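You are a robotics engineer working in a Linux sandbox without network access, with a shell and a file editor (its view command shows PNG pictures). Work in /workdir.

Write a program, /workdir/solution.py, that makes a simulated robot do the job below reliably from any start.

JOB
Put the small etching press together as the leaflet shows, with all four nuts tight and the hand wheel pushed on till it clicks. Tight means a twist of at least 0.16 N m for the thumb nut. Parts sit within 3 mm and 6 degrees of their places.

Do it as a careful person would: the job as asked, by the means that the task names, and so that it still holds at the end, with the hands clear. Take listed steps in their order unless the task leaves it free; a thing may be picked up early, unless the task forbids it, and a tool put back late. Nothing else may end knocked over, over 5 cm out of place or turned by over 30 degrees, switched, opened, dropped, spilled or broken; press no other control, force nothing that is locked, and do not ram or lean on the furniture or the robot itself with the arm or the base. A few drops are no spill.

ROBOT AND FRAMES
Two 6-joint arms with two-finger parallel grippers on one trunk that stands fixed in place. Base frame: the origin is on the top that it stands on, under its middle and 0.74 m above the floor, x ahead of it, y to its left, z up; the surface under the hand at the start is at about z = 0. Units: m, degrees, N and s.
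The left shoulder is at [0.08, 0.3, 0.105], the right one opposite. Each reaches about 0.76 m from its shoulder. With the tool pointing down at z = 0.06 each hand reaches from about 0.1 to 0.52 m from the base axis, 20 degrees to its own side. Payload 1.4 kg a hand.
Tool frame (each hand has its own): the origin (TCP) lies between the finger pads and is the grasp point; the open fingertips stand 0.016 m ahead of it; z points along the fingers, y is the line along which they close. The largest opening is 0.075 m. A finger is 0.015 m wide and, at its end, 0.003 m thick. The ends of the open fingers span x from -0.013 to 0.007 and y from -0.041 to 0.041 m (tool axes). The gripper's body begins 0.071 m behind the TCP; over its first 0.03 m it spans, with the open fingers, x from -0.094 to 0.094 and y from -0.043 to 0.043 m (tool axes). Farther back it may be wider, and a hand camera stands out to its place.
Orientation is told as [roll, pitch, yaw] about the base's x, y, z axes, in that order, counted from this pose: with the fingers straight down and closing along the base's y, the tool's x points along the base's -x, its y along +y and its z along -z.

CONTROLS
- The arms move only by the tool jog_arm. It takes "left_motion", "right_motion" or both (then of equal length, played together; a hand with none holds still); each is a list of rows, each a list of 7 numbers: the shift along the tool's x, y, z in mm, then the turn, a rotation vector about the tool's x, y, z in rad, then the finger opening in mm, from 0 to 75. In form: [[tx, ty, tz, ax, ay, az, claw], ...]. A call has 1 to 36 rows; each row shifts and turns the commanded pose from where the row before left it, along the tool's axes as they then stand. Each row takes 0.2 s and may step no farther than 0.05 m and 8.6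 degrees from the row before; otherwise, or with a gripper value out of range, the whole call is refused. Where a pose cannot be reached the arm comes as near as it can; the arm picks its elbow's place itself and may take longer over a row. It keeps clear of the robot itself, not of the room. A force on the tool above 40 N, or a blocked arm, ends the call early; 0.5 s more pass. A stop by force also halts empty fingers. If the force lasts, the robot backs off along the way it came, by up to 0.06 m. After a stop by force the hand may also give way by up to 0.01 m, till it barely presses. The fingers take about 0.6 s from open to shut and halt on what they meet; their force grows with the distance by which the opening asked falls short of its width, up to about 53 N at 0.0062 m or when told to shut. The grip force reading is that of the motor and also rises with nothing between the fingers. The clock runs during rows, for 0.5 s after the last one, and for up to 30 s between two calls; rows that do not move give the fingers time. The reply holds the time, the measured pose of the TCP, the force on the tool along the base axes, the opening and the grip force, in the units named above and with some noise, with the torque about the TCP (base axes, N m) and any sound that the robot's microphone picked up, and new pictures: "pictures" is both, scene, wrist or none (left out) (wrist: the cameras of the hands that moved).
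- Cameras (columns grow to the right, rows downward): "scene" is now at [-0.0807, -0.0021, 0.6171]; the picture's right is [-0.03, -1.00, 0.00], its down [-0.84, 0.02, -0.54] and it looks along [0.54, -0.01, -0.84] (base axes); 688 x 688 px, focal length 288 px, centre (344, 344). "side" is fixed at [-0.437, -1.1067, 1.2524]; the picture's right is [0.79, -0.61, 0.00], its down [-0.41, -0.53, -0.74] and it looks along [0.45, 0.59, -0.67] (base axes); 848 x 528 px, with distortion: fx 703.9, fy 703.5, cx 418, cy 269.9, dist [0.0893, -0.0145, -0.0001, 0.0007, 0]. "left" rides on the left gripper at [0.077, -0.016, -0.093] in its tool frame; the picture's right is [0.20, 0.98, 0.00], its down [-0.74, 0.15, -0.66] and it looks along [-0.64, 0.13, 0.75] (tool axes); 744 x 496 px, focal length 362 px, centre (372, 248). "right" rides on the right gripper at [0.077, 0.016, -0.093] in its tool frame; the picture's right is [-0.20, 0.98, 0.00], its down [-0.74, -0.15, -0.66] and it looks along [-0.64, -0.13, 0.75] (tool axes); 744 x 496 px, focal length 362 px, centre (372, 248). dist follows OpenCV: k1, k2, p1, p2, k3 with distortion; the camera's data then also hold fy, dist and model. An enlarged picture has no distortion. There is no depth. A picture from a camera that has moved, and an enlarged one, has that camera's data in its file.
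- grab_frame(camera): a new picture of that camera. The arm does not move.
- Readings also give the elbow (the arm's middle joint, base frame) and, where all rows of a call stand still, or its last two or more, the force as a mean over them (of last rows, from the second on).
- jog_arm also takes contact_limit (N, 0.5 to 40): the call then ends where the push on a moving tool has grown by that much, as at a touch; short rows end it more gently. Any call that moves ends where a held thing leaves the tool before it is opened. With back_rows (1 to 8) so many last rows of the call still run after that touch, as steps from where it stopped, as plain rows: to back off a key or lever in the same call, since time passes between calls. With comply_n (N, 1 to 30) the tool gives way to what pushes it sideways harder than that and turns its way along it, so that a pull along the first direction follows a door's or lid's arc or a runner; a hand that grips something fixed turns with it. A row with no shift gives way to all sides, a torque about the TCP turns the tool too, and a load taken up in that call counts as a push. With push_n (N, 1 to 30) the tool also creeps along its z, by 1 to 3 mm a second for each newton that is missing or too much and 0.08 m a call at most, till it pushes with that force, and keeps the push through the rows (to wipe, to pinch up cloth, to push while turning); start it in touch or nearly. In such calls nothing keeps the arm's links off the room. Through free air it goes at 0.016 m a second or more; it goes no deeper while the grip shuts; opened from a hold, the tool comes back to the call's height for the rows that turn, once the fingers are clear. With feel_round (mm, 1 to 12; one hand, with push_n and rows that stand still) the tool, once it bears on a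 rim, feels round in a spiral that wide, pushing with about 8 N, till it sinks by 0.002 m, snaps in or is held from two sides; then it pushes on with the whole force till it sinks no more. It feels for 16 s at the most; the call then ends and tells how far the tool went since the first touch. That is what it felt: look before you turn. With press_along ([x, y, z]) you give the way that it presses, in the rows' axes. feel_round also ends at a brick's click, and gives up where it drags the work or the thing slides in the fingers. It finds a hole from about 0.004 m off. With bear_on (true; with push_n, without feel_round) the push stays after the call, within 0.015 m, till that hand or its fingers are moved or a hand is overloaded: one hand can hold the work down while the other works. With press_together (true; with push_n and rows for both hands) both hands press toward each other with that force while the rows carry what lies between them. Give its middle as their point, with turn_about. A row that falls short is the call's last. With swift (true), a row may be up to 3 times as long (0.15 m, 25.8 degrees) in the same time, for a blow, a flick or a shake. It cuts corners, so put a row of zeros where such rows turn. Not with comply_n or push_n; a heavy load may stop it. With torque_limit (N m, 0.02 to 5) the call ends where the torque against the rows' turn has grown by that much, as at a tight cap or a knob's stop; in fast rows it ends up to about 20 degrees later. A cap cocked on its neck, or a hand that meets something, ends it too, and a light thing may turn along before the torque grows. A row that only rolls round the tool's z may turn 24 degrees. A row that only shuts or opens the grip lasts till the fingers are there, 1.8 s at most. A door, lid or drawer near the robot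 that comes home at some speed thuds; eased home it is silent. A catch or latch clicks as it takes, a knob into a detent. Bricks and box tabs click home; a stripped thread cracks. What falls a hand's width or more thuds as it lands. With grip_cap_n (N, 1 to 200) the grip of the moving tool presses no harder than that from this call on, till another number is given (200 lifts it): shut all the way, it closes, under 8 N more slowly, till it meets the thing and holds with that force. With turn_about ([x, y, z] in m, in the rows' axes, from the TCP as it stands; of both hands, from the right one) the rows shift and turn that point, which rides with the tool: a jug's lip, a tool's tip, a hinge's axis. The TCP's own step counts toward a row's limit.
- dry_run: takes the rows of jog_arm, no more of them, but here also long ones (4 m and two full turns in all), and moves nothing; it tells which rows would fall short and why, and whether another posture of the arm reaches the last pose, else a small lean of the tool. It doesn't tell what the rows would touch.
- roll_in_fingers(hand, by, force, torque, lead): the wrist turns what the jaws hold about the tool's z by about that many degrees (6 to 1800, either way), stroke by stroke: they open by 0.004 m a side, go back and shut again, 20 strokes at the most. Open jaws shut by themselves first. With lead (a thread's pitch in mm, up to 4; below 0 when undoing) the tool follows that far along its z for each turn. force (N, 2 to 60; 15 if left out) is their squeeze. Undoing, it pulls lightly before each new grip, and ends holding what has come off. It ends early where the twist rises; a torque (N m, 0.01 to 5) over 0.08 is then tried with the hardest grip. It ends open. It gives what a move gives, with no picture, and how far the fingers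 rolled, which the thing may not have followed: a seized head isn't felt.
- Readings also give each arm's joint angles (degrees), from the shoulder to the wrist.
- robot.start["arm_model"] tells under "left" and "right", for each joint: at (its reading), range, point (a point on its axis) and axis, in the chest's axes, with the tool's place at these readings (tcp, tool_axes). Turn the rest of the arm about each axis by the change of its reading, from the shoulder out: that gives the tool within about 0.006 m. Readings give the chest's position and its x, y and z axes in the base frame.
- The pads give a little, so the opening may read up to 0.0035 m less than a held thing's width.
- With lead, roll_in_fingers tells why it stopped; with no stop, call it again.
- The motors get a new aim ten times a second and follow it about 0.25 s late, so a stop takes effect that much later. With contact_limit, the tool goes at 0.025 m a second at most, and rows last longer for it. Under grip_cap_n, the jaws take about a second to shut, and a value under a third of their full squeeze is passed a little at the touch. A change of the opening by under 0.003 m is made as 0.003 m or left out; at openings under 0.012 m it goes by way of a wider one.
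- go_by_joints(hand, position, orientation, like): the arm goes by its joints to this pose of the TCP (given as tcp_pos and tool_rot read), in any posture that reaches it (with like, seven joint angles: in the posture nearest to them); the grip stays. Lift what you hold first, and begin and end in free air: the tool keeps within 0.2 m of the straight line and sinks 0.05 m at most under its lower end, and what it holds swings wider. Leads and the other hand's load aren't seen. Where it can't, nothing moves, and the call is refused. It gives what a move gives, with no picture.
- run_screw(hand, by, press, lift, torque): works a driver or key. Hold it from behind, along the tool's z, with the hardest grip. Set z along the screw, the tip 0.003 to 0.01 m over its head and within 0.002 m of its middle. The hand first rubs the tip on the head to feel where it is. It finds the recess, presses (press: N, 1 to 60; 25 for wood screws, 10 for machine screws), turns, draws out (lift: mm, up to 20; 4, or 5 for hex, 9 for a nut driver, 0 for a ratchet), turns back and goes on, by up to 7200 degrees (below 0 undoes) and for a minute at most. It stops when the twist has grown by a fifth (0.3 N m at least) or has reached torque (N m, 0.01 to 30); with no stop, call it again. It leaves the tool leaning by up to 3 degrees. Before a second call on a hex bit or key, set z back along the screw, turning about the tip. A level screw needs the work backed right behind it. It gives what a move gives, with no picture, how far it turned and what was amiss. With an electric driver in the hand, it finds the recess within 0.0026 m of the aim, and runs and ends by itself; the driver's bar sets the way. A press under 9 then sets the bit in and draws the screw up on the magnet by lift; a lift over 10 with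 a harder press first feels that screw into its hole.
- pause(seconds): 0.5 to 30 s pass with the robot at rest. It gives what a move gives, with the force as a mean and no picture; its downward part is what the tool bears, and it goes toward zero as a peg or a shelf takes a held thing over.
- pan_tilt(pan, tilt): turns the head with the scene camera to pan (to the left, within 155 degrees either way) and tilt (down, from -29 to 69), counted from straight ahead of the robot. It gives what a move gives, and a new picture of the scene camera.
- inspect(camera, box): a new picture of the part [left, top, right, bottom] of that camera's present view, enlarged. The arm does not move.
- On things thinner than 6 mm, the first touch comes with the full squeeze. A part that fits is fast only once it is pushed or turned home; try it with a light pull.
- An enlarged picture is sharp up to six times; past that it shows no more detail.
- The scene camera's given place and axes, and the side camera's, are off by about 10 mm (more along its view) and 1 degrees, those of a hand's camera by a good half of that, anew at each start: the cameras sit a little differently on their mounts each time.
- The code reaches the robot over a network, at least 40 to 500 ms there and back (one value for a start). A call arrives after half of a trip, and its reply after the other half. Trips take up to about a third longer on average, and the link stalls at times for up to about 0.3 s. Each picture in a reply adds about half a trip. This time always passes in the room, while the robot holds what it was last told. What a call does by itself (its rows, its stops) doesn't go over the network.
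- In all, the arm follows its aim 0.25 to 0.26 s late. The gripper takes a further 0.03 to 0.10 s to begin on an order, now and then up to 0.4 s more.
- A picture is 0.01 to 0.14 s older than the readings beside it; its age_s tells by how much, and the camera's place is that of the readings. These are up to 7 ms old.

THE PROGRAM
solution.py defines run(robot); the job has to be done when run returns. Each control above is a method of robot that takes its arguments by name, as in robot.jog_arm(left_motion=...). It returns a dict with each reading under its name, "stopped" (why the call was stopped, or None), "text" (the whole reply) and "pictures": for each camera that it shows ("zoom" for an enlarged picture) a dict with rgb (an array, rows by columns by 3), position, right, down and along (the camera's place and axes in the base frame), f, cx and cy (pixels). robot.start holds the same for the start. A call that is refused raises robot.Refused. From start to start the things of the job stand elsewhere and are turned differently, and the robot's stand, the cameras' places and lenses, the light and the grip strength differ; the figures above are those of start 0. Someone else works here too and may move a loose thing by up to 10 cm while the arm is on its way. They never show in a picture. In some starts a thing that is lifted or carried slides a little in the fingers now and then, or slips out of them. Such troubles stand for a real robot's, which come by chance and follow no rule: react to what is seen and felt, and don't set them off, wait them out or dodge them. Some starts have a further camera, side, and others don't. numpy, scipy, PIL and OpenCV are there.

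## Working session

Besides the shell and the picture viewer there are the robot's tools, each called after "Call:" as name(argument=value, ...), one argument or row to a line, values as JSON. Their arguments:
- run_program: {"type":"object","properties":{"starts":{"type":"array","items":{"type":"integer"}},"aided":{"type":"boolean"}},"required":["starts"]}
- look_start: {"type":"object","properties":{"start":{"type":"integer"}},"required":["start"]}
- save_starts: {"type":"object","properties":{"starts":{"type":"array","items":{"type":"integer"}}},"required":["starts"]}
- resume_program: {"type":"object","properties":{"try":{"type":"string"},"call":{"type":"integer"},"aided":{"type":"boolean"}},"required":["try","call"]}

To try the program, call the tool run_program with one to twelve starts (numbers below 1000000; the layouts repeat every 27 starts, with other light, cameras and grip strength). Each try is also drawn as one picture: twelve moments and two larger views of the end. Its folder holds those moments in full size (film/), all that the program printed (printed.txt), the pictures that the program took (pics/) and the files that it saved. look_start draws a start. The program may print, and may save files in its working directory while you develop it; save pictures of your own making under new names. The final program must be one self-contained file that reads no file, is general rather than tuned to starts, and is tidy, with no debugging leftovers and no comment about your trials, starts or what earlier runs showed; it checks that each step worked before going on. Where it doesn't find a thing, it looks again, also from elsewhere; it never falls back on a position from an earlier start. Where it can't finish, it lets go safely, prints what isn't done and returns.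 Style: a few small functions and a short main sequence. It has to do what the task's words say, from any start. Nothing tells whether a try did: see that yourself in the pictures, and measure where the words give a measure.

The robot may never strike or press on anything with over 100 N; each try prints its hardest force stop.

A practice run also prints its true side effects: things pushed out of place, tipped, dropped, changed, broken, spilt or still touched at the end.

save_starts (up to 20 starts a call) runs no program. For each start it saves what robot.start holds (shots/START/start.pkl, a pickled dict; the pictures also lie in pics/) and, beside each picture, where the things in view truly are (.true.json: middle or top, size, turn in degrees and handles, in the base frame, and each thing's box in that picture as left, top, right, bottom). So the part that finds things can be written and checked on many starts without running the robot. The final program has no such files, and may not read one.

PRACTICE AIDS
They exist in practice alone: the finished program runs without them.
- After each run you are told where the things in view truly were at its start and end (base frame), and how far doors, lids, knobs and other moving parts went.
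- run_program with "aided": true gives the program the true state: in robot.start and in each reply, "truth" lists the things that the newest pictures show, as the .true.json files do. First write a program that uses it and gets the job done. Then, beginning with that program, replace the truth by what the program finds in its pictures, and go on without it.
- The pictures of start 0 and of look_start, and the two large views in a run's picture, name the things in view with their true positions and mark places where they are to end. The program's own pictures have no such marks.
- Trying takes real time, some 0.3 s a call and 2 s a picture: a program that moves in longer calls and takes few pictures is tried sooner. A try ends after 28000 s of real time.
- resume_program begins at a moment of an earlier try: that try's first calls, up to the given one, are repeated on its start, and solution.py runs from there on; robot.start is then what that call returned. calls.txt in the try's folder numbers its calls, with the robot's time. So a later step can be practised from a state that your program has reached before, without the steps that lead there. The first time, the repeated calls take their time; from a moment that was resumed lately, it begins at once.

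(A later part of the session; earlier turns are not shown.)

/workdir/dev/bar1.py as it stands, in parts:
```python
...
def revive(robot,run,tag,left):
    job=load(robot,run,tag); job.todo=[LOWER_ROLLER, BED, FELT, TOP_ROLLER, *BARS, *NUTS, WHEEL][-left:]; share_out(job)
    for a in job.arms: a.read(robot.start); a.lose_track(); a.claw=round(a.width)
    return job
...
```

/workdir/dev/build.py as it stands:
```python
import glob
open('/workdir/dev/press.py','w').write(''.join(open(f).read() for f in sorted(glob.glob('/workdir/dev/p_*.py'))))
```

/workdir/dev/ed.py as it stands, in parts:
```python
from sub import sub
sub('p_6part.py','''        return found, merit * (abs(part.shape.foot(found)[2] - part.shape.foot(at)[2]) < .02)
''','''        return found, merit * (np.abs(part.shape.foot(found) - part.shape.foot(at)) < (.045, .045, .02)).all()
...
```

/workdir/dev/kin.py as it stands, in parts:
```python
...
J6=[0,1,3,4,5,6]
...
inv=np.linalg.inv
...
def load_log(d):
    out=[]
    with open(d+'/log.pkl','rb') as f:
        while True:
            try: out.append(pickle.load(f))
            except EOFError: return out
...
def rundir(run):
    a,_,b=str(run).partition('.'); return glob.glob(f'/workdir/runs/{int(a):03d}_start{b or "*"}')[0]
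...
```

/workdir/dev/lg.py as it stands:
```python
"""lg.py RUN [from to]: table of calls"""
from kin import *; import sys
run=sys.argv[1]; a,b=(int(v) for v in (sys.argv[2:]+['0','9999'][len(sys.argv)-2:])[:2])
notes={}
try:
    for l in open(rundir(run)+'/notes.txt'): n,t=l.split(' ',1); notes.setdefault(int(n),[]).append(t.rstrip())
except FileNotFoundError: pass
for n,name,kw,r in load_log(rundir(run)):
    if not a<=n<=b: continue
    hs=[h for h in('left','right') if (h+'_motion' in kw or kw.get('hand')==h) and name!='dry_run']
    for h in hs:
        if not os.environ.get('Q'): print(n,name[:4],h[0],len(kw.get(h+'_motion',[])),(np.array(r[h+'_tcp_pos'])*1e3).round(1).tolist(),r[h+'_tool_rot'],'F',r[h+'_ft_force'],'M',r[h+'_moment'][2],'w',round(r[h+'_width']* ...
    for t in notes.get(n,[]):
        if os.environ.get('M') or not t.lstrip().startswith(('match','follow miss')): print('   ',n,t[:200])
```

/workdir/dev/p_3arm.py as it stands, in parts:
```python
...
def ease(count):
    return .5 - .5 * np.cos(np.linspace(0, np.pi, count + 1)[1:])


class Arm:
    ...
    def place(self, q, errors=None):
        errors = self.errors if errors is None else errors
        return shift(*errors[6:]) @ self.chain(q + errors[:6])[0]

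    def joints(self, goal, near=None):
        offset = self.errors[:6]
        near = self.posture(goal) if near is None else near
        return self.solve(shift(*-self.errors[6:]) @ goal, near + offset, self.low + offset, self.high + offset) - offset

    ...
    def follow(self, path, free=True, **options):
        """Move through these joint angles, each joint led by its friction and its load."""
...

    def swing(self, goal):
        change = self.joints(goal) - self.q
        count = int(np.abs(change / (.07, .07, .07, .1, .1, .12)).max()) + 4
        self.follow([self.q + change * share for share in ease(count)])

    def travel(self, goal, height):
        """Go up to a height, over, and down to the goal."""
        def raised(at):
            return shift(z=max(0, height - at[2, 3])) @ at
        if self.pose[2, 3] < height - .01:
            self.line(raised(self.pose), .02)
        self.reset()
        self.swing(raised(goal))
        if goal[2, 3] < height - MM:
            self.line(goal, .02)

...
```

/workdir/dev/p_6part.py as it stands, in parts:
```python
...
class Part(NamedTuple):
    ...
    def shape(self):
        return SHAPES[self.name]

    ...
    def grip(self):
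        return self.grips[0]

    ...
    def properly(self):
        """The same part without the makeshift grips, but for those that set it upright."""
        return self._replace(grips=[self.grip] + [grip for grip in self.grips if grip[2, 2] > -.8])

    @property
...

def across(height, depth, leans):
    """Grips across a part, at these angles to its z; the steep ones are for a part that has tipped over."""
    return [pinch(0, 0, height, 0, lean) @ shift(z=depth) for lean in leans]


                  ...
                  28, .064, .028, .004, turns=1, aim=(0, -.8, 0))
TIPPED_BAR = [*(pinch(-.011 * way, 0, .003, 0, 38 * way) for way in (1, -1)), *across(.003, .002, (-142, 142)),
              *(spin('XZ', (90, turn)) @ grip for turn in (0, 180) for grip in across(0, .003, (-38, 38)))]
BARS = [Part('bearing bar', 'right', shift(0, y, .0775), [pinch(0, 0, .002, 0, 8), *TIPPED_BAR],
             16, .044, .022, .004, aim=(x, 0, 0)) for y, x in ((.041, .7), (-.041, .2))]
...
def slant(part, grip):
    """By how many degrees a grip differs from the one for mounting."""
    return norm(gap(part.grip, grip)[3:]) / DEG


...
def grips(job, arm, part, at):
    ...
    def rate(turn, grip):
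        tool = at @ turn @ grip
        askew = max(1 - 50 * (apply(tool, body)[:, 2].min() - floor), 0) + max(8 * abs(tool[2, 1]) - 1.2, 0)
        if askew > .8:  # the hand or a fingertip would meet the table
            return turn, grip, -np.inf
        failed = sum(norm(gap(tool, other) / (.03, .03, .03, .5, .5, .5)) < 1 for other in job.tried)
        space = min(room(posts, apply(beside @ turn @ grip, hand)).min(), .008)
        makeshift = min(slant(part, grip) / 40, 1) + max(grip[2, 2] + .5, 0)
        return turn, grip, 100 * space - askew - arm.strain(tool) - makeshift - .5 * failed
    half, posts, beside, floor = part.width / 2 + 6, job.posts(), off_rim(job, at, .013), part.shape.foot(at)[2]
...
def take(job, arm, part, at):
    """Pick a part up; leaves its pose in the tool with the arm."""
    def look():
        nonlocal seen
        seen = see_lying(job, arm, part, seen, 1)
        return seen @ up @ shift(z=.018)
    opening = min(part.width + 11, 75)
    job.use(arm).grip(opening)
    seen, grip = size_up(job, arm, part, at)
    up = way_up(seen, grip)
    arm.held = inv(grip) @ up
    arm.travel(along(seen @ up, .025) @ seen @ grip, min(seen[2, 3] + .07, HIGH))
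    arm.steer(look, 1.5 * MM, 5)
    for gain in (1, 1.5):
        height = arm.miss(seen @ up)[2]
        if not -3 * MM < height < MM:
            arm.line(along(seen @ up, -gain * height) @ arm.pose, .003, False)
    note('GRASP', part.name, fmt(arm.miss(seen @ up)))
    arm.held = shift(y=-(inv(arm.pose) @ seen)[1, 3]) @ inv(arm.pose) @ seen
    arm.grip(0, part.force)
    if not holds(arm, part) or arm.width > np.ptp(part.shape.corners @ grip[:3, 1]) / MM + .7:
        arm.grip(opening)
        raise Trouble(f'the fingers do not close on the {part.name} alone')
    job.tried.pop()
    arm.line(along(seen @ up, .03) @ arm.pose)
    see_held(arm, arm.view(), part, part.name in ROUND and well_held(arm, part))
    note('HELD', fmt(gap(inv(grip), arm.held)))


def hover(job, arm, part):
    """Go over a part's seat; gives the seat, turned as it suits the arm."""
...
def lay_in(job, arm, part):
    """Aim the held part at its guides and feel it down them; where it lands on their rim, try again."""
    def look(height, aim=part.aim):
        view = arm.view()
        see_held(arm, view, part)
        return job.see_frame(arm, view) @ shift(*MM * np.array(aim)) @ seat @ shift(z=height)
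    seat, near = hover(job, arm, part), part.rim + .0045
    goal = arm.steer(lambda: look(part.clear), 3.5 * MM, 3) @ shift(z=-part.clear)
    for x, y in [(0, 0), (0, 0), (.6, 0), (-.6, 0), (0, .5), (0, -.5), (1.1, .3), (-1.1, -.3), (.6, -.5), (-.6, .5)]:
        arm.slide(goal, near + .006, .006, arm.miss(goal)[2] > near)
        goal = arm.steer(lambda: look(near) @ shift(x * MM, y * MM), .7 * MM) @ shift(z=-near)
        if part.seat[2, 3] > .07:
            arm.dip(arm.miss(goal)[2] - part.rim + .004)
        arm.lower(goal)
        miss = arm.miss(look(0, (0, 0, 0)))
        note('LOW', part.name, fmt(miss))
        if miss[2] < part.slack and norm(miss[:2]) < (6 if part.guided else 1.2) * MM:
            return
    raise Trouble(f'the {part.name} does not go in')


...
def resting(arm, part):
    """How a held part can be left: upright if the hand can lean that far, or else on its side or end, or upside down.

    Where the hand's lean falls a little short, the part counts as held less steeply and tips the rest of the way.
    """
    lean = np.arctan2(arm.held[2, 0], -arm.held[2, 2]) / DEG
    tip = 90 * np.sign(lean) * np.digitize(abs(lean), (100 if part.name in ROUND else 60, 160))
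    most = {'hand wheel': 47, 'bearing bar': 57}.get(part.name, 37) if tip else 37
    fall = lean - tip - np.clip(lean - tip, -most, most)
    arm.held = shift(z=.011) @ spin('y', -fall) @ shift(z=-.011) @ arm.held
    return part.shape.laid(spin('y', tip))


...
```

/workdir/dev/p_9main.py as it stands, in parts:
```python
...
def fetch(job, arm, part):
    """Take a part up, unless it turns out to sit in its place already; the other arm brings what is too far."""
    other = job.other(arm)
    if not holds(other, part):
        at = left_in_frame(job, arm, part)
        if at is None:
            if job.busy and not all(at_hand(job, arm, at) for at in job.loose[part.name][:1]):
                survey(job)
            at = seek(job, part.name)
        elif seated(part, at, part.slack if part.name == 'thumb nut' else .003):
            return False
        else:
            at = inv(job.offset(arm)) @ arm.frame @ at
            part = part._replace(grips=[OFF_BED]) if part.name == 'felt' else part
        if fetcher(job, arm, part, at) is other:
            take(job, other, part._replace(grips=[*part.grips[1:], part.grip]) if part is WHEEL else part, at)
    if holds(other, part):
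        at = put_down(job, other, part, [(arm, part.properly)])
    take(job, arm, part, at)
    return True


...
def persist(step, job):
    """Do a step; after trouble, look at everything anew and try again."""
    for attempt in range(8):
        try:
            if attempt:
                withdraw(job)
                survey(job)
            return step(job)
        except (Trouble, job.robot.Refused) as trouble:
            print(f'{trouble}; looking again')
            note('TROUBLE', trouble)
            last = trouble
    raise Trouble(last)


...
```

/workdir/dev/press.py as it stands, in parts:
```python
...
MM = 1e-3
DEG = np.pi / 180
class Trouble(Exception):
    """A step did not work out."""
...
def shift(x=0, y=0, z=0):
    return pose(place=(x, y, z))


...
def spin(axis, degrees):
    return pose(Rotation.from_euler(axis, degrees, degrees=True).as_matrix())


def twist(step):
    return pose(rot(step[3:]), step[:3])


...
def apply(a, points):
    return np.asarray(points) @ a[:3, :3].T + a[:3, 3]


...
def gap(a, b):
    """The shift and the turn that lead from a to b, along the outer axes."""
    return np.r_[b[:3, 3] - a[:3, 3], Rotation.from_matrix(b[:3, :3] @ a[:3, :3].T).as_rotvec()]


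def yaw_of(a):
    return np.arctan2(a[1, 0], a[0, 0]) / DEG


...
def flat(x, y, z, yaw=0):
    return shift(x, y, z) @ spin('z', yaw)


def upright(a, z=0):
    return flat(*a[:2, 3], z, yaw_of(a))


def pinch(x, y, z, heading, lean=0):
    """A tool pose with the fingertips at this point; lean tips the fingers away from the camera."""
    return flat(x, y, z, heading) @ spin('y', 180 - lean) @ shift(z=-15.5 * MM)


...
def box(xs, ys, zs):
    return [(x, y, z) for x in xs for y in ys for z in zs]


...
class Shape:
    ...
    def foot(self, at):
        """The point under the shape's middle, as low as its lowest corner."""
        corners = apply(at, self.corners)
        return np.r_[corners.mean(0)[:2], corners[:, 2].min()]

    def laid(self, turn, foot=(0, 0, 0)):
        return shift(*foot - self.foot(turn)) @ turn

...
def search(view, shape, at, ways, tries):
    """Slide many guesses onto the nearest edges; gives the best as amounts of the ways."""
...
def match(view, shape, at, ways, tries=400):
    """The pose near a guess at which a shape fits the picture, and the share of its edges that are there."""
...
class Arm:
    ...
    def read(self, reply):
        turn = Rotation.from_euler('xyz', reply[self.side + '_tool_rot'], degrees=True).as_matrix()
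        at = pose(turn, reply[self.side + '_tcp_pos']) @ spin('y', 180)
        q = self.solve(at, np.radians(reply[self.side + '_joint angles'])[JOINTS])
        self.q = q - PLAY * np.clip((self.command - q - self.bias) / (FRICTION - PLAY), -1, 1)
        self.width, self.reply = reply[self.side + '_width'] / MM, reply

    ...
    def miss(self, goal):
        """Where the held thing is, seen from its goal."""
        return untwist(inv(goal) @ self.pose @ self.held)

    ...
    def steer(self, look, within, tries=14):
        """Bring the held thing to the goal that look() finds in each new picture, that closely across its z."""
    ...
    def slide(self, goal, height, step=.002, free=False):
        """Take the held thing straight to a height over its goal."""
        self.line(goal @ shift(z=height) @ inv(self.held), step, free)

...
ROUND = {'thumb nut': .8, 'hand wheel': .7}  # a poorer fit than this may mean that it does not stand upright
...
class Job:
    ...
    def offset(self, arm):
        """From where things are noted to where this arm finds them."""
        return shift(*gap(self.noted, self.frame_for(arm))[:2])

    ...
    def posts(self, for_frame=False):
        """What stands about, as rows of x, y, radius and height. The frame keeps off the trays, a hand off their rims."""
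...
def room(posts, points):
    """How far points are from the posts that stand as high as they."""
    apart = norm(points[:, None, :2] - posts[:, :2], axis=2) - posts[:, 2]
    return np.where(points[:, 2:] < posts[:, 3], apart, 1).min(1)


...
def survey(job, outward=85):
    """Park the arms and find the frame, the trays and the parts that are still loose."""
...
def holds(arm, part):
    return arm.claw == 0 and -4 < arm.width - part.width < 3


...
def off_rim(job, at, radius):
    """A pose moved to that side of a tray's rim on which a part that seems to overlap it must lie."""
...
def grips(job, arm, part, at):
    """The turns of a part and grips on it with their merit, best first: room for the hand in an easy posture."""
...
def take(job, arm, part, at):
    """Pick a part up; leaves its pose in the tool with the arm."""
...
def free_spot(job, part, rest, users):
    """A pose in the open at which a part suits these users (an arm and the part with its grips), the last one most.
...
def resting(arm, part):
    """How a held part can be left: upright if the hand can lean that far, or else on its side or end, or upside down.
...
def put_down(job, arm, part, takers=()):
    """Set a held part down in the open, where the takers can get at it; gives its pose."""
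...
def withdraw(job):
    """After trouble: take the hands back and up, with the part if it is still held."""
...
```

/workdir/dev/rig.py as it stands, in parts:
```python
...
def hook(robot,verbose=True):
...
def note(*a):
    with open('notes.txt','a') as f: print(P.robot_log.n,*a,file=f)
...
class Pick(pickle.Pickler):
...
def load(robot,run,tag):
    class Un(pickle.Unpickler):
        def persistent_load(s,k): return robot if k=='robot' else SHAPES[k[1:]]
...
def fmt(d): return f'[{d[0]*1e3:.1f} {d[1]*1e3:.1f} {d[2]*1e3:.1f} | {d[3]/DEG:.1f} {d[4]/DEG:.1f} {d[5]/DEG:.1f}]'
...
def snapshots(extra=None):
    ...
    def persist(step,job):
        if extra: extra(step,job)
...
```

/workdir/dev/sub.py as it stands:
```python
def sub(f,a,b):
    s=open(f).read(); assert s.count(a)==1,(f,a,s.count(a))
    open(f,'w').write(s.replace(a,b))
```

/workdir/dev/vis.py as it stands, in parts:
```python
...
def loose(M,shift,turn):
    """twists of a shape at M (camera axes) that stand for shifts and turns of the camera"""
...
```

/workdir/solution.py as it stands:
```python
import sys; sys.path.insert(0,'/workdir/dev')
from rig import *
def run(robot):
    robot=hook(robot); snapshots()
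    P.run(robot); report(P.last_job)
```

```bash
cd /workdir/dev && J=1 python3 lg.py 52.177 570 582 | cut -c1-175; python3 - <<'E'
import glob,re,collections,numpy as np
H=collections.defaultdict(list)
for d in sorted(glob.glob('/workdir/runs/0[345]*/notes.txt')):
    r=int(d.split('/')[-2][:3])
    if r not in (37,41,43,47,52): continue
    L=[l for l in open(d).read().splitlines() if 'match' not in l and 'follow' not in l]
    for i,l in enumerate(L):
        m=re.match(r'\s*(\d+) GRASP (.*) \[(.*)\|',l)
        if m and 'HELD' in L[i+1]:
            x=float(re.search(r'\[(\S+)',L[i+1])[1]); nxt=next((k for k in L[i+2:] if re.search('TROUBLE|LOW|GRASP',k)),'')
            H[m[2]].append((abs(x),'left the' in nxt,d.split('/')[-2],m[1]))
for k,v in H.items():
    z=np.array([a[0] for a in v]); print(k,len(v),np.percentile(z,[50,90,97,100]).round(1),'off',[(a[0],a[2][-3:],a[3],a[1]) for a in v if a[0]>3.8],'slips',[(a[0],a[2][-3:]) for a in v if a[1]])
E
```

```text
570 jog_ l 10 [258.6, -88.9, 50.0] [-1.5, -2.1, -61.4] F [1.8, -1.1, 3.3] M -0.08 w 33.3 0 ('q', [62.3, 49.2, 51.3, 77.4, 88.5, 0.9])  
    571 STEER [0.1 0.8 4.8 | -0.1 -0.7 -0.0]
572 jog_ l 10 [257.8, -87.9, 45.7] [-1.5, -1.3, -61.4] F [0.3, 2.9, 2.0] M -0.09 w 33.3 0 ('q', [62.3, 49.8, 51.3, 77.6, 88.6, 0.9])  
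    573 STEER [-1.2 0.9 1.1 | -0.0 0.1 -0.0]
574 jog_ l 10 [256.5, -87.2, 45.2] [-1.7, -0.9, -61.3] F [-3.4, 8.0, -1.0] M -0.08 w 33.3 0 ('q', [62.3, 50.0, 51.1, 77.9, 88.3, 1.0])  
    575 STEER [-2.6 -0.6 0.3 | 0.1 0.3 0.0]
576 jog_ l 10 [257.9, -90.6, 43.5] [-1.7, -1.3, -61.5] F [0.9, 0.2, 3.0] M -0.05 w 33.3 0 ('q', [62.4, 50.7, 50.3, 77.7, 88.3, 0.9])  
578 jog_ l 8 [259.6, -93.3, 32.1] [-1.7, -2.0, -61.5] F [5.0, -7.3, 3.2] M -0.08 w 33.3 0 ('q', [62.4, 50.7, 52.8, 74.5, 88.4, 0.9])  
579 jog_ l 5 [260.4, -95.1, 29.2] [-1.6, -2.5, -61.5] F [3.7, -6.3, 2.3] M -0.06 w 33.3 0 ('q', [62.4, 50.7, 53.4, 73.4, 88.4, 0.9])  
    579 GRASP thumb nut [6.9 -1.1 2.0 | 0.0 -1.0 -0.2]
580 jog_ l 1 [260.4, -95.4, 29.1] [-1.6, -2.5, -61.5] F [3.7, -7.6, 3.3] M -0.05 w 20.8 52 ('q', [62.4, 50.7, 53.4, 73.4, 88.4, 1.0])  
581 jog_ l 5 [263.0, -99.3, 61.0] [-1.7, -3.5, -61.4] F [-6.8, 15.6, -3.6] M -0.04 w 20.8 52 ('q', [62.3, 51.6, 44.3, 80.6, 88.4, 0.9])  
    582 HELD [6.7 0.1 1.8 | -0.0 0.8 -0.1]
lower roller 31 [0.9 1.6 2.2 2.3] off [] slips []
bed plate 32 [0.9 2.4 3.8 4.5] off [(4.5, 't96', '126', False)] slips []
felt 34 [0.5 1.8 2.5 3.6] off [] slips [(1.1, 't21')]
top roller 29 [0.6 2.  2.4 3.4] off [] slips []
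bearing bar 75 [ 0.8  3.2  5.4 12. ] off [(4.1, 't96', '244', False), (5.5, '155', '319', False), (10.8, '176', '454', True), (12.0, '176', '492', False), (4.9, '177', '490', False)] slips [(3.4, '135'), (1.0, '169'), (0.5, '176'), (10.8, '176'), (2.9, '176')]
thumb nut 144 [0.7 1.8 2.9 6.7] off [(4.8, 't21', '653', False), (5.3, '135', '602', False), (6.7, '177', '579', True), (4.2, '177', '1222', False)] slips [(6.7, '177')]
hand wheel 61 [ 0.8  2.3 28.1 36.8] off [(26.3, 't96', '1109', False), (36.8, 't96', '1153', False), (35.5, 't96', '1195', False), (4.2, '135', '1059', False), (8.1, '163', '838', False)] slips [(0.1, 't25'), (0.1, '135'), (0.1, '173')]
```

```bash
cd /workdir/dev && python3 - <<'E'
import glob,re,collections,numpy as np
for d in sorted(glob.glob('/workdir/runs/0[45]*/notes.txt')):
    r=int(d.split('/')[-2][:3])
    if r not in (43,47,52): continue
    L=open(d).read().splitlines()
    for name in ('bed plate','felt'):
        v=[re.search(r'\[(\S+ \S+)',l)[1] for l in L if f'LOW {name}' in l]
        if len(v)>2: print(d.split('/')[-2][-3:],name,' | '.join(v))
E
cat lg.py | head -30; grep -n "def load_log" -A12 kin.py
```

```text
122 felt -1.3 1.7 | -1.6 2.5 | -0.2 1.8 | -0.1 -2.5 | -0.3 -1.6 | 0.7 -1.3 | 1.1 -0.2
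135 felt 1.1 1.0 | -1.5 -0.5 | 2.2 2.3 | 0.9 2.1 | -0.8 3.3 | 3.2 3.4 | 2.5 1.5 | -0.1 -0.3
138 felt 0.9 0.9 | 1.2 0.9 | 1.1 1.3 | -0.1 1.4 | 1.1 1.2 | 0.6 0.1
151 felt -0.7 1.3 | -0.3 1.5 | 0.8 -0.4
176 bed plate 0.8 0.9 | 1.3 0.2 | 1.2 0.6 | -0.2 0.4
176 felt 0.8 1.0 | -1.3 -0.5 | -0.2 0.7
177 bed plate 1.9 0.4 | 2.9 0.8 | 2.3 0.2 | 1.5 0.3 | 1.9 0.5 | 1.6 0.4 | 1.6 0.8 | 1.6 0.8 | 1.1 1.0 | 0.9 1.1 | -1.6 1.0 | 0.4 1.0
185 bed plate 1.8 0.1 | 1.7 1.0 | 1.4 1.0 | 0.8 0.7
"""lg.py RUN [from to]: table of calls"""
from kin import *; import sys
run=sys.argv[1]; a,b=(int(v) for v in (sys.argv[2:]+['0','9999'][len(sys.argv)-2:])[:2])
notes={}
try:
    for l in open(rundir(run)+'/notes.txt'): n,t=l.split(' ',1); notes.setdefault(int(n),[]).append(t.rstrip())
except FileNotFoundError: pass
for n,name,kw,r in load_log(rundir(run)):
    if not a<=n<=b: continue
    hs=[h for h in('left','right') if (h+'_motion' in kw or kw.get('hand')==h) and name!='dry_run']
    for h in hs:
        if not os.environ.get('Q'): print(n,name[:4],h[0],len(kw.get(h+'_motion',[])),(np.array(r[h+'_tcp_pos'])*1e3).round(1).tolist(),r[h+'_tool_rot'],'F',r[h+'_ft_force'],'M',r[h+'_moment'][2],'w',round(r[h+'_width']*1e3,1),round(r[h+'_grasp_force']),('q',np.array(r[h+'_joint angles'])[J6].tolist()) if os.environ.get('J') else '',r['stopped'] or '',[l for l in r['text'].split('\n') if not l.startswith(('clock','left_','right_','chest','head','left joints','right joints'))] or '')
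    for t in notes.get(n,[]):
        if os.environ.get('M') or not t.lstrip().startswith(('match','follow miss')): print('   ',n,t[:200])
53:def load_log(d):
54-    out=[]
55-    with open(d+'/log.pkl','rb') as f:
56-        while True:
57-            try: out.append(pickle.load(f))
58-            except EOFError: return out
59-class Raw:
60-    """open-loop command tracking for experiments"""
61-    def __init__(s,robot,h):
62-        s.r=robot; s.h=h; s.K=Kin(pickle.load(open('/workdir/shots/0/start.pkl','rb')),h); s.cmd=read_pose(robot.start,h); s.claw=75; s.last=robot.start
63-    def rows(s,G,step=0.02,ang=0.1):
64-        D=inv(s.cmd)@G; v=lg(D[:3,:3]); n=int(max(1,np.ceil(max(np.linalg.norm(D[:3,3])/step,np.linalg.norm(v)/ang))))
65-        out=[]; P=np.eye(4)
```

```bash
cd /workdir/dev && cat > /tmp/ed1.py <<'E'
from sub import sub
f='p_6part.py'
sub(f,'''        """The same part without the makeshift grips, but for those that set it upright."""
        return self._replace(grips=[self.grip] + [grip for grip in self.grips if grip[2, 2] > -.8])
''','''        """The same part without the makeshift grips, but for those that set it upright."""
        return self._replace(grips=[self.grip] + [grip for grip in self.grips if rights(grip)])
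''')
sub(f,'''def across(height, depth, leans):
    """Grips across a part, at these angles to its z; the steep ones are for a part that has tipped over."""
    return [pinch(0, 0, height, 0, lean) @ shift(z=depth) for lean in leans]
''','''def across(height, depth, leans, x=0):
    """Grips across a part, at these angles to its z; the steep ones are for a part that has tipped over."""
    return [pinch(x * np.sign(lean), 0, height, 0, lean) @ shift(z=depth) for lean in leans]


def rights(grip):
    """Whether a grip is slanted enough to turn a tipped part on by a quarter."""
    return abs(grip[0, 2]) > .59
''')
sub(f,'''TIPPED_BAR = [*(pinch(-.011 * way, 0, .003, 0, 38 * way) for way in (1, -1)), *across(.003, .002, (-142, 142)),
              *(spin('XZ', (90, turn)) @ grip for turn in (0, 180) for grip in across(0, .003, (-38, 38)))]
''','''TIPPED_BAR = (across(.003, 0, (-38, 38), -.011) +  # on its end, upside down, and on either side
              [grip for x in (0, -.019) for grip in across(.004, .002, (-142, 142, -168, 168), x)] +
              [spin('XZ', (90, turn)) @ grip for turn in (0, 180) for grip in across(0, .003, (-38, 38, -15, 15, 0))])
''')
sub(f,'''        if askew > .8:  # the hand or a fingertip would meet the table
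            return turn, grip, -np.inf
        failed = sum(norm(gap(tool, other) / (.03, .03, .03, .5, .5, .5)) < 1 for other in job.tried)
        space = min(room(posts, apply(beside @ turn @ grip, hand)).min(), .008)
        makeshift = min(slant(part, grip) / 40, 1) + max(grip[2, 2] + .5, 0)
''','''        if askew > .8 or room(posts[posts[:, 3] < 1], apply(shift(z=.02) @ tool, body)).min() < 0:
            return turn, grip, -np.inf  # the hand would meet the table or the press
        failed = sum(norm(gap(tool, other) / (.018, .018, .03, .5, .5, .5)) < 1 for other in job.tried)
        space = min(room(posts, apply(beside @ turn @ grip, hand)).min(), .008)
        makeshift = min(slant(part, grip) / 40, 1) + max(grip[2, 2] + .5, 0) * (2 if rights(grip) else 3)
''')
sub(f,'''    note('GRASP', part.name, fmt(arm.miss(seen @ up)))
''','''    note('GRASP', part.name, fmt(arm.miss(seen @ up)))
    if np.abs(arm.miss(seen @ up)[[0, 2]]).max() > (4 + len(job.tried)) * MM:
        raise Trouble(f'the fingers do not come down round the {part.name}')
''')
sub(f,'''    seat, near = hover(job, arm, part), part.rim + .0045
    goal = arm.steer(lambda: look(part.clear), 3.5 * MM, 3) @ shift(z=-part.clear)
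    for x, y in [(0, 0), (0, 0), (.6, 0), (-.6, 0), (0, .5), (0, -.5), (1.1, .3), (-1.1, -.3), (.6, -.5), (-.6, .5)]:
        arm.slide(goal, near + .006, .006, arm.miss(goal)[2] > near)
        goal = arm.steer(lambda: look(near) @ shift(x * MM, y * MM), .7 * MM) @ shift(z=-near)
''','''    seat, near, aside, miss = hover(job, arm, part), part.rim + .0045, np.zeros(2), np.zeros(6)
    goal = arm.steer(lambda: look(part.clear), 3.5 * MM, 3) @ shift(z=-part.clear)
    for probe in [(0, 0), (0, 0), (.6, 0), (-.6, 0), (0, .5), (0, -.5), (1.1, .3), (-1.1, -.3), (.6, -.5), (-.6, .5)]:
        aside = MM * np.array(probe) if part.guided else aside - .4 * miss[:2]
        arm.slide(goal, near + .006, .006, arm.miss(goal)[2] > near)
        goal = arm.steer(lambda: look(near) @ shift(*aside), .7 * MM) @ shift(z=-near)
''')
sub(f,'''    lean = np.arctan2(arm.held[2, 0], -arm.held[2, 2]) / DEG
    tip = 90 * np.sign(lean) * np.digitize(abs(lean), (100 if part.name in ROUND else 60, 160))
    most = {'hand wheel': 47, 'bearing bar': 57}.get(part.name, 37) if tip else 37
    fall = lean - tip - np.clip(lean - tip, -most, most)
    arm.held = shift(z=.011) @ spin('y', -fall) @ shift(z=-.011) @ arm.held
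    return part.shape.laid(spin('y', tip))
''','''    on_side = round(arm.held[1, 2]) * np.sign(arm.held[2, 1])
    roll = spin('x', -90 * np.sign(arm.held[2, 1]) * abs(on_side))
    fingers = roll[:3, :3] @ arm.held[2, :3]
    lean = np.arctan2(fingers[0], -fingers[2]) / DEG
    tip = 90 * np.sign(lean) * np.digitize(abs(lean), (100 if part.name in ROUND else 28 if on_side else 60, 160))
    most = {'hand wheel': 47, 'bearing bar': 57}.get(part.name, 37) if tip else 37
    fall = lean - tip - np.clip(lean - tip, -most, most)
    arm.held = shift(z=.011) @ spin('y', -fall) @ shift(z=-.011) @ arm.held
    return part.shape.laid(spin('y', tip) @ roll)
''')
E
python3 /tmp/ed1.py && python3 build.py && cat bt3.py
```

```text
Traceback (most recent call last):
  File "/tmp/ed1.py", line 1, in <module>
    from sub import sub
ModuleNotFoundError: No module named 'sub'
```

```bash
cd /workdir/dev && python3 - <<'E'
s=open('/tmp/ed1.py').read()
s=s.replace('''    on_side = round(arm.held[1, 2]) * np.sign(arm.held[2, 1])
    roll = spin('x', -90 * np.sign(arm.held[2, 1]) * abs(on_side))
''','''    on_side = abs(arm.held[1, 2]) > .7
    roll = spin('x', -90 * np.sign(arm.held[2, 1]) * on_side)
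''').replace("else 28 if on_side","else 33 if on_side")
s+='''
sub(f,"""        askew = max(1 - 50 * (apply(tool, body)[:, 2].min() - floor), 0) + max(8 * abs(tool[2, 1]) - 1.2, 0)
        if askew > .8 or room(posts[posts[:, 3] < 1], apply(shift(z=.02) @ tool, body)).min() < 0:
""","""        body = apply(tool, BODY)
        askew = max(1 - 50 * (body[:, 2].min() - floor), 0) + max(8 * abs(tool[2, 1]) - 1.2, 0)
        if askew > .8 or room(posts[posts[:, 3] < 1], body + (0, 0, .02)) < 0:
""")
sub(f,"""        space = min(room(posts, apply(beside @ turn @ grip, hand)).min(), .008)
""","""        space = min(room(posts, apply(beside @ turn @ grip, hand)), room(trays, body[body[:, 2] < .02]), .008)
""")
sub(f,"""    half, posts, beside, floor = part.width / 2 + 6, job.posts(), off_rim(job, at, .013), part.shape.foot(at)[2]
    body = MM * np.array(box((-90, -45, 0, 50, 95), np.linspace(-43, 43, 11), (-75,)))
    hand = np.r_[body, MM""","""    half, beside, floor = part.width / 2 + 6, off_rim(job, at, .013), part.shape.foot(at)[2]
    posts, trays = job.posts(), job.posts(True)
    hand = np.r_[BODY, MM""")
sub(f,"min(room(posts, apply(at, spine)).min() - half.min(), .025)","min(room(posts, apply(at, spine)) - half.min(), .025)")
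f='p_5job.py'
sub(f,"""    \\"\\"\\"How far points are from the posts that stand as high as they.\\"\\"\\"
""","""    \\"\\"\\"How near these points come to the posts that stand as high as they.\\"\\"\\"
""")
sub(f,"return np.where(points[:, 2:] < posts[:, 3], apart, 1).min(1)","return apart[points[:, 2:] < posts[:, 3]].min(initial=1)")
sub(f,"min(room(posts, apply(at, rim)).min(), .015)","min(room(posts, apply(at, rim)), .015)")
sub(f,"""    spots = np.array(box(np.arange(.2, .3, .01), np.arange(-.2, .21, .005), (0,)))
    spot = spots[np.argmax(5 * np.minimum(room(job.posts(True), spots), .13) - norm(spots - station[:3, 3], axis=1)), :2]
""","""    spots, posts = np.array(box(np.arange(.2, .3, .01), np.arange(-.2, .21, .005), (0,))), job.posts(True)
    spot = max(spots, key=lambda at: 5 * min(room(posts, at[None]), .13) - norm(at - station[:3, 3]))[:2]
""")
f='p_3arm.py'
sub(f,"""JOINTS = [0, 1""","""BODY = MM * np.array([(x, y, x / -45 - 73) for x, y, _ in box((-94, -45, 0, 50, 95), np.linspace(-43, 43, 11), (0,))])
JOINTS = [0, 1""")
'''
open('/tmp/ed1.py','w').write(s)
E
PYTHONPATH=. python3 /tmp/ed1.py && python3 build.py && grep -n "room(" p_*.py; cat bt3.py; cat bar1.py | head -20
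```

```text
p_5job.py:64:def room(posts, points):
p_5job.py:124:    return max(spots, key=lambda at: 20 * min(room(posts, apply(at, rim)), .015) - norm(at[:2, 3] - (.21, -.03)))
p_5job.py:130:    spot = max(spots, key=lambda at: 5 * min(room(posts, at[None]), .13) - norm(at - station[:3, 3]))[:2]
p_6part.py:152:        if askew > .8 or room(posts[posts[:, 3] < 1], body + (0, 0, .02)) < 0:
p_6part.py:155:        space = min(room(posts, apply(beside @ turn @ grip, hand)), room(trays, body[body[:, 2] < .02]), .008)
p_6part.py:280:        return min(room(posts, apply(at, spine)) - half.min(), .025) - max(beyond, 0)
from rig import *
P.note=lambda *a:None; P.gets_at=lambda *a,**k:True
for run in sys.argv[1:]:
    job=load(None,run,'mount4'); part=job.todo[0]; arm=getattr(job,part.side); part=BARS[0]
    # normal choice
    for at in job.loose['bearing bar']:
        for a in job.arms:
            if a.distance(at)<.55: o=grips(job,a,part,at); print(run,a.side,'normal',[(round(slant(part,g)),round(m,1)) for t,g,m in o[:3]])
    at0=job.loose['bearing bar'][0]; a=arm if at_hand(job,arm,at0) else job.other(arm)
    for roll in (90,180,270):
        at=part.shape.laid(upright(at0)@spin('x',roll),part.shape.foot(at0)); b=a; out=[]
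        for step in range(3):
            turn,grip,m=grips(job,b,part if step==0 else part.properly,at)[0]; b.held=inv(grip); out.append(f'take {b.side[0]} slant {slant(part,grip):.0f} m {m:.1f}')
            if slant(part,grip)<12: break
            rest=resting(b,part); held=part._replace(grips=[inv(b.held)],turns=part.turns if abs(rest[2,2])>.5 else 1)
            spot=free_spot(job,held,rest,[(b,held),(arm,part.properly)]); t,g,m=grips(job,b,held,spot)[0]; at=spot@t
            out.append(f'put {(at[:3,3]*1e3).round()} up {at[2,:3].round(1)} m {m:.1f} q {np.degrees(b.joints(at@g)).round()}'); b=arm
        print('  roll',roll,' | '.join(out))
import sys; sys.path.insert(0,'/workdir/dev')
from rig import *
def revive(robot,run,tag,left):
    job=load(robot,run,tag); job.todo=[LOWER_ROLLER, BED, FELT, TOP_ROLLER, *BARS, *NUTS, WHEEL][-left:]; share_out(job)
    for a in job.arms: a.read(robot.start); a.lose_track(); a.claw=round(a.width)
    return job
def run(robot):
    robot=hook(robot); snapshots(); job=revive(robot,'47.151','mount5',6)
    withdraw(job); survey(job); save(job,'seen')
    try: P.persist(P.mount,job)
    except Trouble as e: print('FAILED',e)
    P.persist(clear_hands,job)
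```

```bash
cd /workdir/dev && cat > /tmp/ed2.py <<'E'
from sub import sub
f='p_3arm.py'
sub(f,"BODY = MM * np.array([(x, y, x / -45 - 73) for x, y, _ in box((-94, -45, 0, 50, 95), np.linspace(-43, 43, 11), (0,))])",
"BODY = MM * np.array(box(np.linspace(-94, 94, 5), np.linspace(-43, 43, 11), (-71,)))  # the gripper's, in the tool")
sub(f,'''    def swing(self, goal):
        change = self.joints(goal) - self.q
        count = int(np.abs(change / (.07, .07, .07, .1, .1, .12)).max()) + 4
        self.follow([self.q + change * share for share in ease(count)])
''','''    def swing(self, goal, height):
        """Go to a pose by the joints, lifting the hand where it would sag below a height on the way."""
        def lifted(share):
            q = self.q + change * share
            at = self.place(q)
            sag = height - min(at[2, 3] + .008, apply(at, BODY)[:, 2].min() + .02)
            return self.joints(shift(z=min(sag, .3 * share, .3 - .3 * share)) @ at, q) if sag > 0 else q
        change = self.joints(goal) - self.q
        count = int(np.abs(change / (.07, .07, .07, .1, .1, .12)).max()) + 4
        self.follow([lifted(share) for share in ease(count)])
''')
sub(f,"self.swing(raised(goal))","self.swing(raised(goal), height)")
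f='p_9main.py'
sub(f,'''    if holds(other, part):
        at = put_down''','''    for _ in range(3):
        if holds(other, part) and resting(other, part)[2, 2] < .5:
            take(job, other, part.properly, put_down(job, other, part, [(other, part.properly)]))
    if holds(other, part):
        at = put_down''')
sub(f,"for attempt in range(8):","for attempt in range(12):")
E
PYTHONPATH=. python3 /tmp/ed2.py && python3 build.py && cat > dip.py <<'E'
"""dip.py RUN: how far long swings sag"""
from rig import *
from kin import J6
for run in sys.argv[1:]:
    job=load(None,run,'mount1'); last={}; out=[]
    for n,name,kw,r in load_log(rundir(run)):
        for a in job.arms:
            h=a.side
            if isinstance(r,dict) and h+'_joint angles' in r:
                q=np.radians(r[h+'_joint angles'])[J6]
                if name=='jog_arm' and len(kw.get(h+'_motion',[]))>=10 and h in last and np.abs(q-last[h])[:5].max()>.25:
                    ps=[a.place(last[h]+(q-last[h])*s) for s in np.linspace(0,1,21)]
                    z=[min(p[2,3],apply(p,BODY)[:,2].min()+.012) for p in ps]
                    out.append((n,round(z[0]*1e3),round(min(z)*1e3),round(z[-1]*1e3)))
                last[h]=q
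    print(run,len(out),[o for o in out if o[2]<128])
E
python3 dip.py 52.163 52.176 52.185
```

```text
52.163 85 [(128, 130, 69, 69), (162, 128, 127, 127), (164, 127, 65, 65), (496, 113, 111, 111), (510, 111, 110, 110), (584, 115, 113, 113), (588, 113, 112, 112), (591, 112, 110, 110), (595, 109, 109, 113), (598, 113, 111, 111), (602, 111, 110, 112), (605, 112, 109, 109), (609, 108, 108, 112), (612, 111, 108, 108), (616, 108, 108, 110), (619, 109, 107, 107), (623, 107, 107, 111), (626, 110, 107, 107), (630, 107, 107, 108), (633, 108, 106, 106), (637, 107, 107, 110), (640, 107, 106, 106), (644, 107, 107, 110), (647, 108, 106, 106), (651, 107, 107, 109), (704, 114, 111, 111), (708, 111, 111, 113), (711, 112, 110, 110), (715, 110, 110, 115), (718, 112, 109, 109), (722, 110, 110, 114), (725, 111, 108, 108), (729, 109, 109, 113), (732, 111, 109, 109), (736, 109, 109, 113), (739, 110, 108, 108), (743, 109, 109, 112), (746, 108, 107, 107), (750, 109, 109, 111), (753, 108, 107, 107), (757, 109, 109, 111), (760, 108, 106, 106), (764, 108, 108, 111), (767, 108, 106, 106), (771, 107, 107, 111), (843, 124, 100, 100), (875, 150, 121, 121), (898, 115, 115, 146), (907, 112, 112, 148)]
52.176 73 [(156, 125, 125, 129), (224, 54, 54, 137), (422, 46, 46, 137), (440, 139, 123, 140), (482, 142, 125, 137), (516, 129, 122, 122), (535, 117, 65, 84), (536, 84, 84, 123), (548, 121, 86, 123), (758, 84, 84, 109), (868, 82, 82, 107)]
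52.185 92 [(255, 127, 127, 129), (691, 114, 111, 111), (695, 111, 111, 114), (698, 112, 109, 109), (702, 109, 109, 112), (705, 113, 110, 110), (709, 109, 109, 113), (712, 112, 110, 110), (716, 109, 109, 112), (719, 111, 108, 108), (723, 108, 108, 111), (726, 111, 108, 108), (730, 108, 108, 111), (733, 110, 108, 108), (737, 108, 108, 110), (740, 110, 107, 107), (744, 109, 109, 110), (747, 109, 106, 106), (751, 108, 108, 110), (754, 108, 106, 106), (758, 108, 108, 109), (790, 47, 47, 138), (841, 114, 111, 111), (845, 111, 111, 115), (848, 114, 111, 111), (852, 111, 111, 116), (855, 113, 110, 110), (859, 111, 111, 115), (862, 113, 110, 110), (866, 110, 110, 114), (869, 112, 109, 109), (873, 110, 110, 113), (876, 111, 108, 108), (880, 110, 110, 113), (883, 111, 108, 108), (887, 109, 109, 112), (890, 110, 107, 107), (902, 107, 107, 109), (905, 108, 105, 105), (909, 108, 108, 110), (912, 108, 105, 105), (916, 107, 107, 110), (992, 124, 103, 104), (1015, 153, 123, 123), (1036, 116, 116, 147), (1045, 118, 118, 145)]
```

```bash
cd /workdir/dev && cat > bt5.py <<'E'
from rig import *
import time
P.note=lambda *a:None; P.gets_at=lambda *a,**k:True
job=load(None,'52.176','mount5'); part=job.todo[0]; job.loose['bearing bar']=[]
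def chain(b,at):
    out=[]
    for step in range(5):
        o=grips(job,b,part if step==0 else part.properly,at); turn,grip,m=o[0]; b.held=inv(grip)
        out.append(f'take {b.side[0]} lean {np.degrees(np.arccos(-(at@turn@grip)[2,2])):.0f} slant {slant(part,grip):.0f} m {m:.1f} n {sum(x[2]>-99 for x in o)}')
        if slant(part,grip)<12: break
        t0=time.time(); rest=resting(b,part); held=part._replace(grips=[inv(b.held)],turns=part.turns if abs(rest[2,2])>.5 else 1)
        spot=free_spot(job,held,rest,[(b,held),(b,part.properly)]); t,g,m=grips(job,b,held,spot)[0]; at=spot@t
        out.append(f'put {(at[:3,3]*1e3).round()} up {at[2,:3].round(1)} m {m:.1f} {time.time()-t0:.0f}s')
    print('  ',' | '.join(out))
at=inv(job.offset(job.left))@twist(np.r_[.2085,.2147,.008,np.radians([-52.3,-95.9,85.2])])
print([(round(np.degrees(np.arccos(-(at@t@g)[2,2]))),round(yaw_of(at@t@g@spin('y',180))),round(m,1)) for t,g,m in grips(job,job.left,part,at) if m>-99])
chain(job.left,at)
chain(job.right,part.shape.laid(flat(0,0,0,103)@spin('x',180),(.331,-.092,.003)))
chain(job.right,part.shape.laid(flat(0,0,0,108)@spin('x',90),(.345,-.088,.003)))
E
time python3 bt5.py; python3 bt3.py 52.163 52.185 2>&1 | cut -c1-420
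```

```text
[(35, -64, np.float64(-7.3)), (35, 116, np.float64(-7.9))]
   take l lean 35 slant 159 m -7.3 n 2 | put [220. 170.  37.] up [ 1. -0.  0.] m -0.7 7s | take l lean 52 slant 30 m -0.1 n 6 | put [280. 180.   9.] up [0. 0. 1.] m 0.8 6s | take l lean 8 slant 0 m 0.8 n 6
   take r lean 38 slant 150 m -4.3 n 2 | put [ 190. -170.   37.] up [1. 0. 0.] m -2.1 8s | take r lean 52 slant 30 m -0.2 n 8 | put [ 330. -220.    9.] up [0. 0. 1.] m 0.8 6s | take r lean 8 slant 0 m 0.8 n 6
   take r lean 38 slant 99 m -3.2 n 2 | put [ 170. -100.   37.] up [ 1. -0.  0.] m -0.5 7s | take r lean 52 slant 30 m -0.1 n 6 | put [ 330. -220.    9.] up [0. 0. 1.] m 0.8 6s | take r lean 8 slant 0 m 0.8 n 6
52.163 right normal [(0, np.float64(-2.4)), (0, np.float64(-2.6)), (46, np.float64(-3.2))]
52.163 right normal [(0, np.float64(-2.4)), (0, np.float64(-2.6)), (46, np.float64(-3.2))]
  roll 90 take r slant 148 m -4.7 | put [ 210. -131.   37.] up [-1. -0.  0.] m -0.5 q [ 52. -55. 165.  21.  95.   7.] | take r slant 30 m -0.0 | put [ 200. -121.    9.] up [0. 0. 1.] m 0.6 q [ 73. -18. 145.  44. 125.  72.] | take r slant 0 m 0.7
  roll 180 take r slant 134 m -5.4 | put [ 200. -121.   37.] up [-1.  0.  0.] m -2.0 q [ 81. -21. 142.  50. 140.  78.] | take r slant 148 m -1.6 | put [ 210. -131.   37.] up [-1. -0.  0.] m -0.5 q [ 52. -55. 165.  21.  95.   7.] | take r slant 30 m -0.0 | put [ 200. -121.    9.] up [0. 0. 1.] m 0.6 q [ 73. -18. 145.  44. 125.  72.]
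  roll 270 take r slant 99 m -4.7 | put [ 210. -161.   37.] up [ 1. -0.  0.] m -1.1 q [  9. -27. 151.  48.  38. -72.] | take r slant 30 m -0.1 | put [ 200. -121.    9.] up [0. 0. 1.] m 0.6 q [ 73. -18. 145.  44. 125.  72.] | take r slant 0 m 0.7
52.185 right normal [(0, np.float64(-2.4)), (0, np.float64(-2.8)), (46, np.float64(-3.2))]
52.185 right normal [(0, np.float64(-2.4)), (0, np.float64(-2.6)), (46, np.float64(-3.3))]
  roll 90 take r slant 159 m -4.7 | put [ 200. -146.   37.] up [ 1. -0.  0.] m -1.2 q [ -6. -11. 159.  40.  37.  82.] | take r slant 30 m -0.1 | put [ 180. -116.    9.] up [0. 0. 1.] m 0.6 q [ 79. -17. 143.  46. 125.  78.] | take r slant 0 m 0.7
  roll 180 take r slant 134 m -5.4 | put [ 140. -146.   37.] up [-1.  0.  0.] m -2.1 q [101. -19. 141.  72. 139. 109.] | take r slant 30 m -1.1 | put [ 180. -116.    9.] up [0. 0. 1.] m 0.6 q [ 79. -17. 143.  46. 125.  78.] | take r slant 0 m 0.7
  roll 270 take r slant 94 m -4.7 | put [ 180. -116.   37.] up [-1. -0.  0.] m -0.6 q [105.   4. 146.  48. 138. -66.] | take r slant 30 m -1.1 | put [ 180. -116.    9.] up [0. 0. 1.] m 0.6 q [ 79. -17. 143.  46. 125.  78.] | take r slant 0 m 0.7
real	0m41.252s
user	0m41.390s
sys	0m0.056s
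```

```bash
cd /workdir/dev && python3 - <<'E'
from sub import sub
sub('p_6part.py',"for x in (0, -.019) for grip","for x in (-.007, -.022) for grip")
sub('bt5.py',"part=job.todo[0];","part=BARS[1]._replace(side='left');")
E
python3 build.py; time python3 bt5.py | sed 's/np.float64//g'
```

```text
[(6, -60, (-5.4)), (13, -61, (-7.1)), (35, -64, (-7.3)), (35, 116, (-7.9)), (13, 119, (-12.5)), (6, 120, (-16.0))]
   take l lean 6 slant 174 m -5.4 n 6 | put [260. 180.   8.] up [ 0. -1.  0.] m -0.7 6s | take l lean 38 slant 159 m -1.4 n 4 | put [220. 170.  37.] up [ 1. -0.  0.] m -0.7 9s | take l lean 52 slant 30 m -0.1 n 6 | put [280. 180.   9.] up [0. 0. 1.] m 0.8 6s | take l lean 8 slant 0 m 0.8 n 6
   take r lean 38 slant 134 m -4.1 n 8 | put [ 140. -110.   37.] up [-1.  0.  0.] m -2.1 9s | take r lean 52 slant 30 m -0.3 n 8 | put [ 330. -220.    9.] up [0. 0. 1.] m 0.8 6s | take r lean 8 slant 0 m 0.8 n 6
   take r lean 0 slant 174 m -1.8 n 8 | put [ 210. -150.    8.] up [ 0. -1.  0.] m -0.8 6s | take r lean 38 slant 148 m -1.4 n 4 | put [150. -90.  37.] up [-1. -0.  0.] m -0.5 8s | take r lean 52 slant 30 m -0.0 n 8 | put [ 330. -220.    9.] up [0. 0. 1.] m 0.8 6s | take r lean 8 slant 0 m 0.8 n 6
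real	0m56.255s
user	0m56.321s
sys	0m0.076s
```

```bash
cd /workdir/dev && cat > bar3.py <<'E'
"""dev: goes on from a dropped bar"""
import sys; sys.path.insert(0,'/workdir/dev')
from rig import *; from bar1 import revive
def run(robot):
    robot=hook(robot); snapshots(); job=revive(robot,'52.176',TAG,LEFT)
    withdraw(job); survey(job)
    try:
        while len(job.todo)>5: P.persist(P.mount,job)
    except Trouble as e: print('FAILED',e)
    P.persist(clear_hands,job)
E
(cat bar3.py; echo "TAG,LEFT='mount4',7") > ../solution.py; sed -n '385,388p' ../runs/052_start176/calls.txt | cut -c1-150
```

```text
385 625.6 s grab_frame
386 627.8 s jog_arm
387 630.2 s jog_arm
388 631.1 s jog_arm
```

Call:
resume_program(
  try="052_start176",
  call=387,
)

```text
start 176: the program ran to its end; ended at 1327 s after 451 calls; force stops 0; side effects: none; picture: runs/053_start176/film.png
truly, at the start (base frame, m): press frame middle [0.361, 0.091, 0.05], turned 102.0 degrees; lower roller middle [0.328, 0.294, 0.019], turned -88.0 degrees; bed plate middle [0.445, 0.369, 0.016], turned -88.0 degrees; felt pad middle [0.295, -0.14, 0.015], turned -90.0 degrees; top roller middle [0.316, 0.369, 0.019], turned -88.0 degrees; bearing bar middle [0.375, -0.12, 0.016], turned -90.0 degrees; bearing bar middle [0.44, -0.12, 0.016], turned -90.0 degrees; thumb nut middle [0.41, -0.198, 0.012], turned 28.0 degrees; thumb nut middle [0.258, -0.334, 0.007], turned -159.0 degrees; thumb nut middle [0.463, -0.288, 0.012], turned -122.0 degrees; thumb nut middle [0.378, -0.359, 0.007], turned 138.0 degrees; hand wheel middle [0.228, -0.261, 0.015], turned -46.0 degrees; roller tray middle [0.37, 0.366, 0.007], turned -88.0 degrees; fittings tray middle [0.365, -0.18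, 0.008], turned -90.0 degrees; yellow t-shirt middle [0.603, -0.321, 0.032], its own corners (two of the hem, then the upper outer ends) [[0.524, -0.325, 0.001], [0.596, -0.317, 0.001], [0.652, -0.419, 0.001], [0.548, -0.244, 0.001]], the middle of its top edge [0.687, -0.343, 0.005], 21% lying open; press leaflet middle [0.62, 0.09, 0.133], turned -90.0 degrees
truly, at the end (base frame, m): press frame middle [0.213, 0.041, 0.05], turned 180.0 degrees; lower roller middle [0.213, 0.04, 0.025], turned 180.0 degrees; bed plate middle [0.212, 0.04, 0.042], turned 180.0 degrees; felt pad middle [0.212, 0.041, 0.047], turned 0.0 degrees; top roller middle [0.214, 0.05, 0.062], turned 180.0 degrees; bearing bar middle [0.214, 0.082, 0.078], turned 0.0 degrees; bearing bar middle [0.213, -0.001, 0.078], turned 0.0 degrees; thumb nut middle [0.41, -0.198, 0.012], turned 27.0 degrees; thumb nut middle [0.258, -0.334, 0.007], turned -159.0 degrees; thumb nut middle [0.463, -0.288, 0.012], turned -122.0 degrees; thumb nut middle [0.378, -0.359, 0.007], turned 138.0 degrees; hand wheel middle [0.228, -0.261, 0.015], turned -46.0 degrees; roller tray middle [0.37, 0.367, 0.007], turned -88.0 degrees
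the bearing bar is not where it was; looking again
the right arm was stopped (stopped in row 5 (right hand): the held thing left the tool; the commanded pose is now the measured one); looking again
the fingers do not come down round the bearing bar; looking again
```

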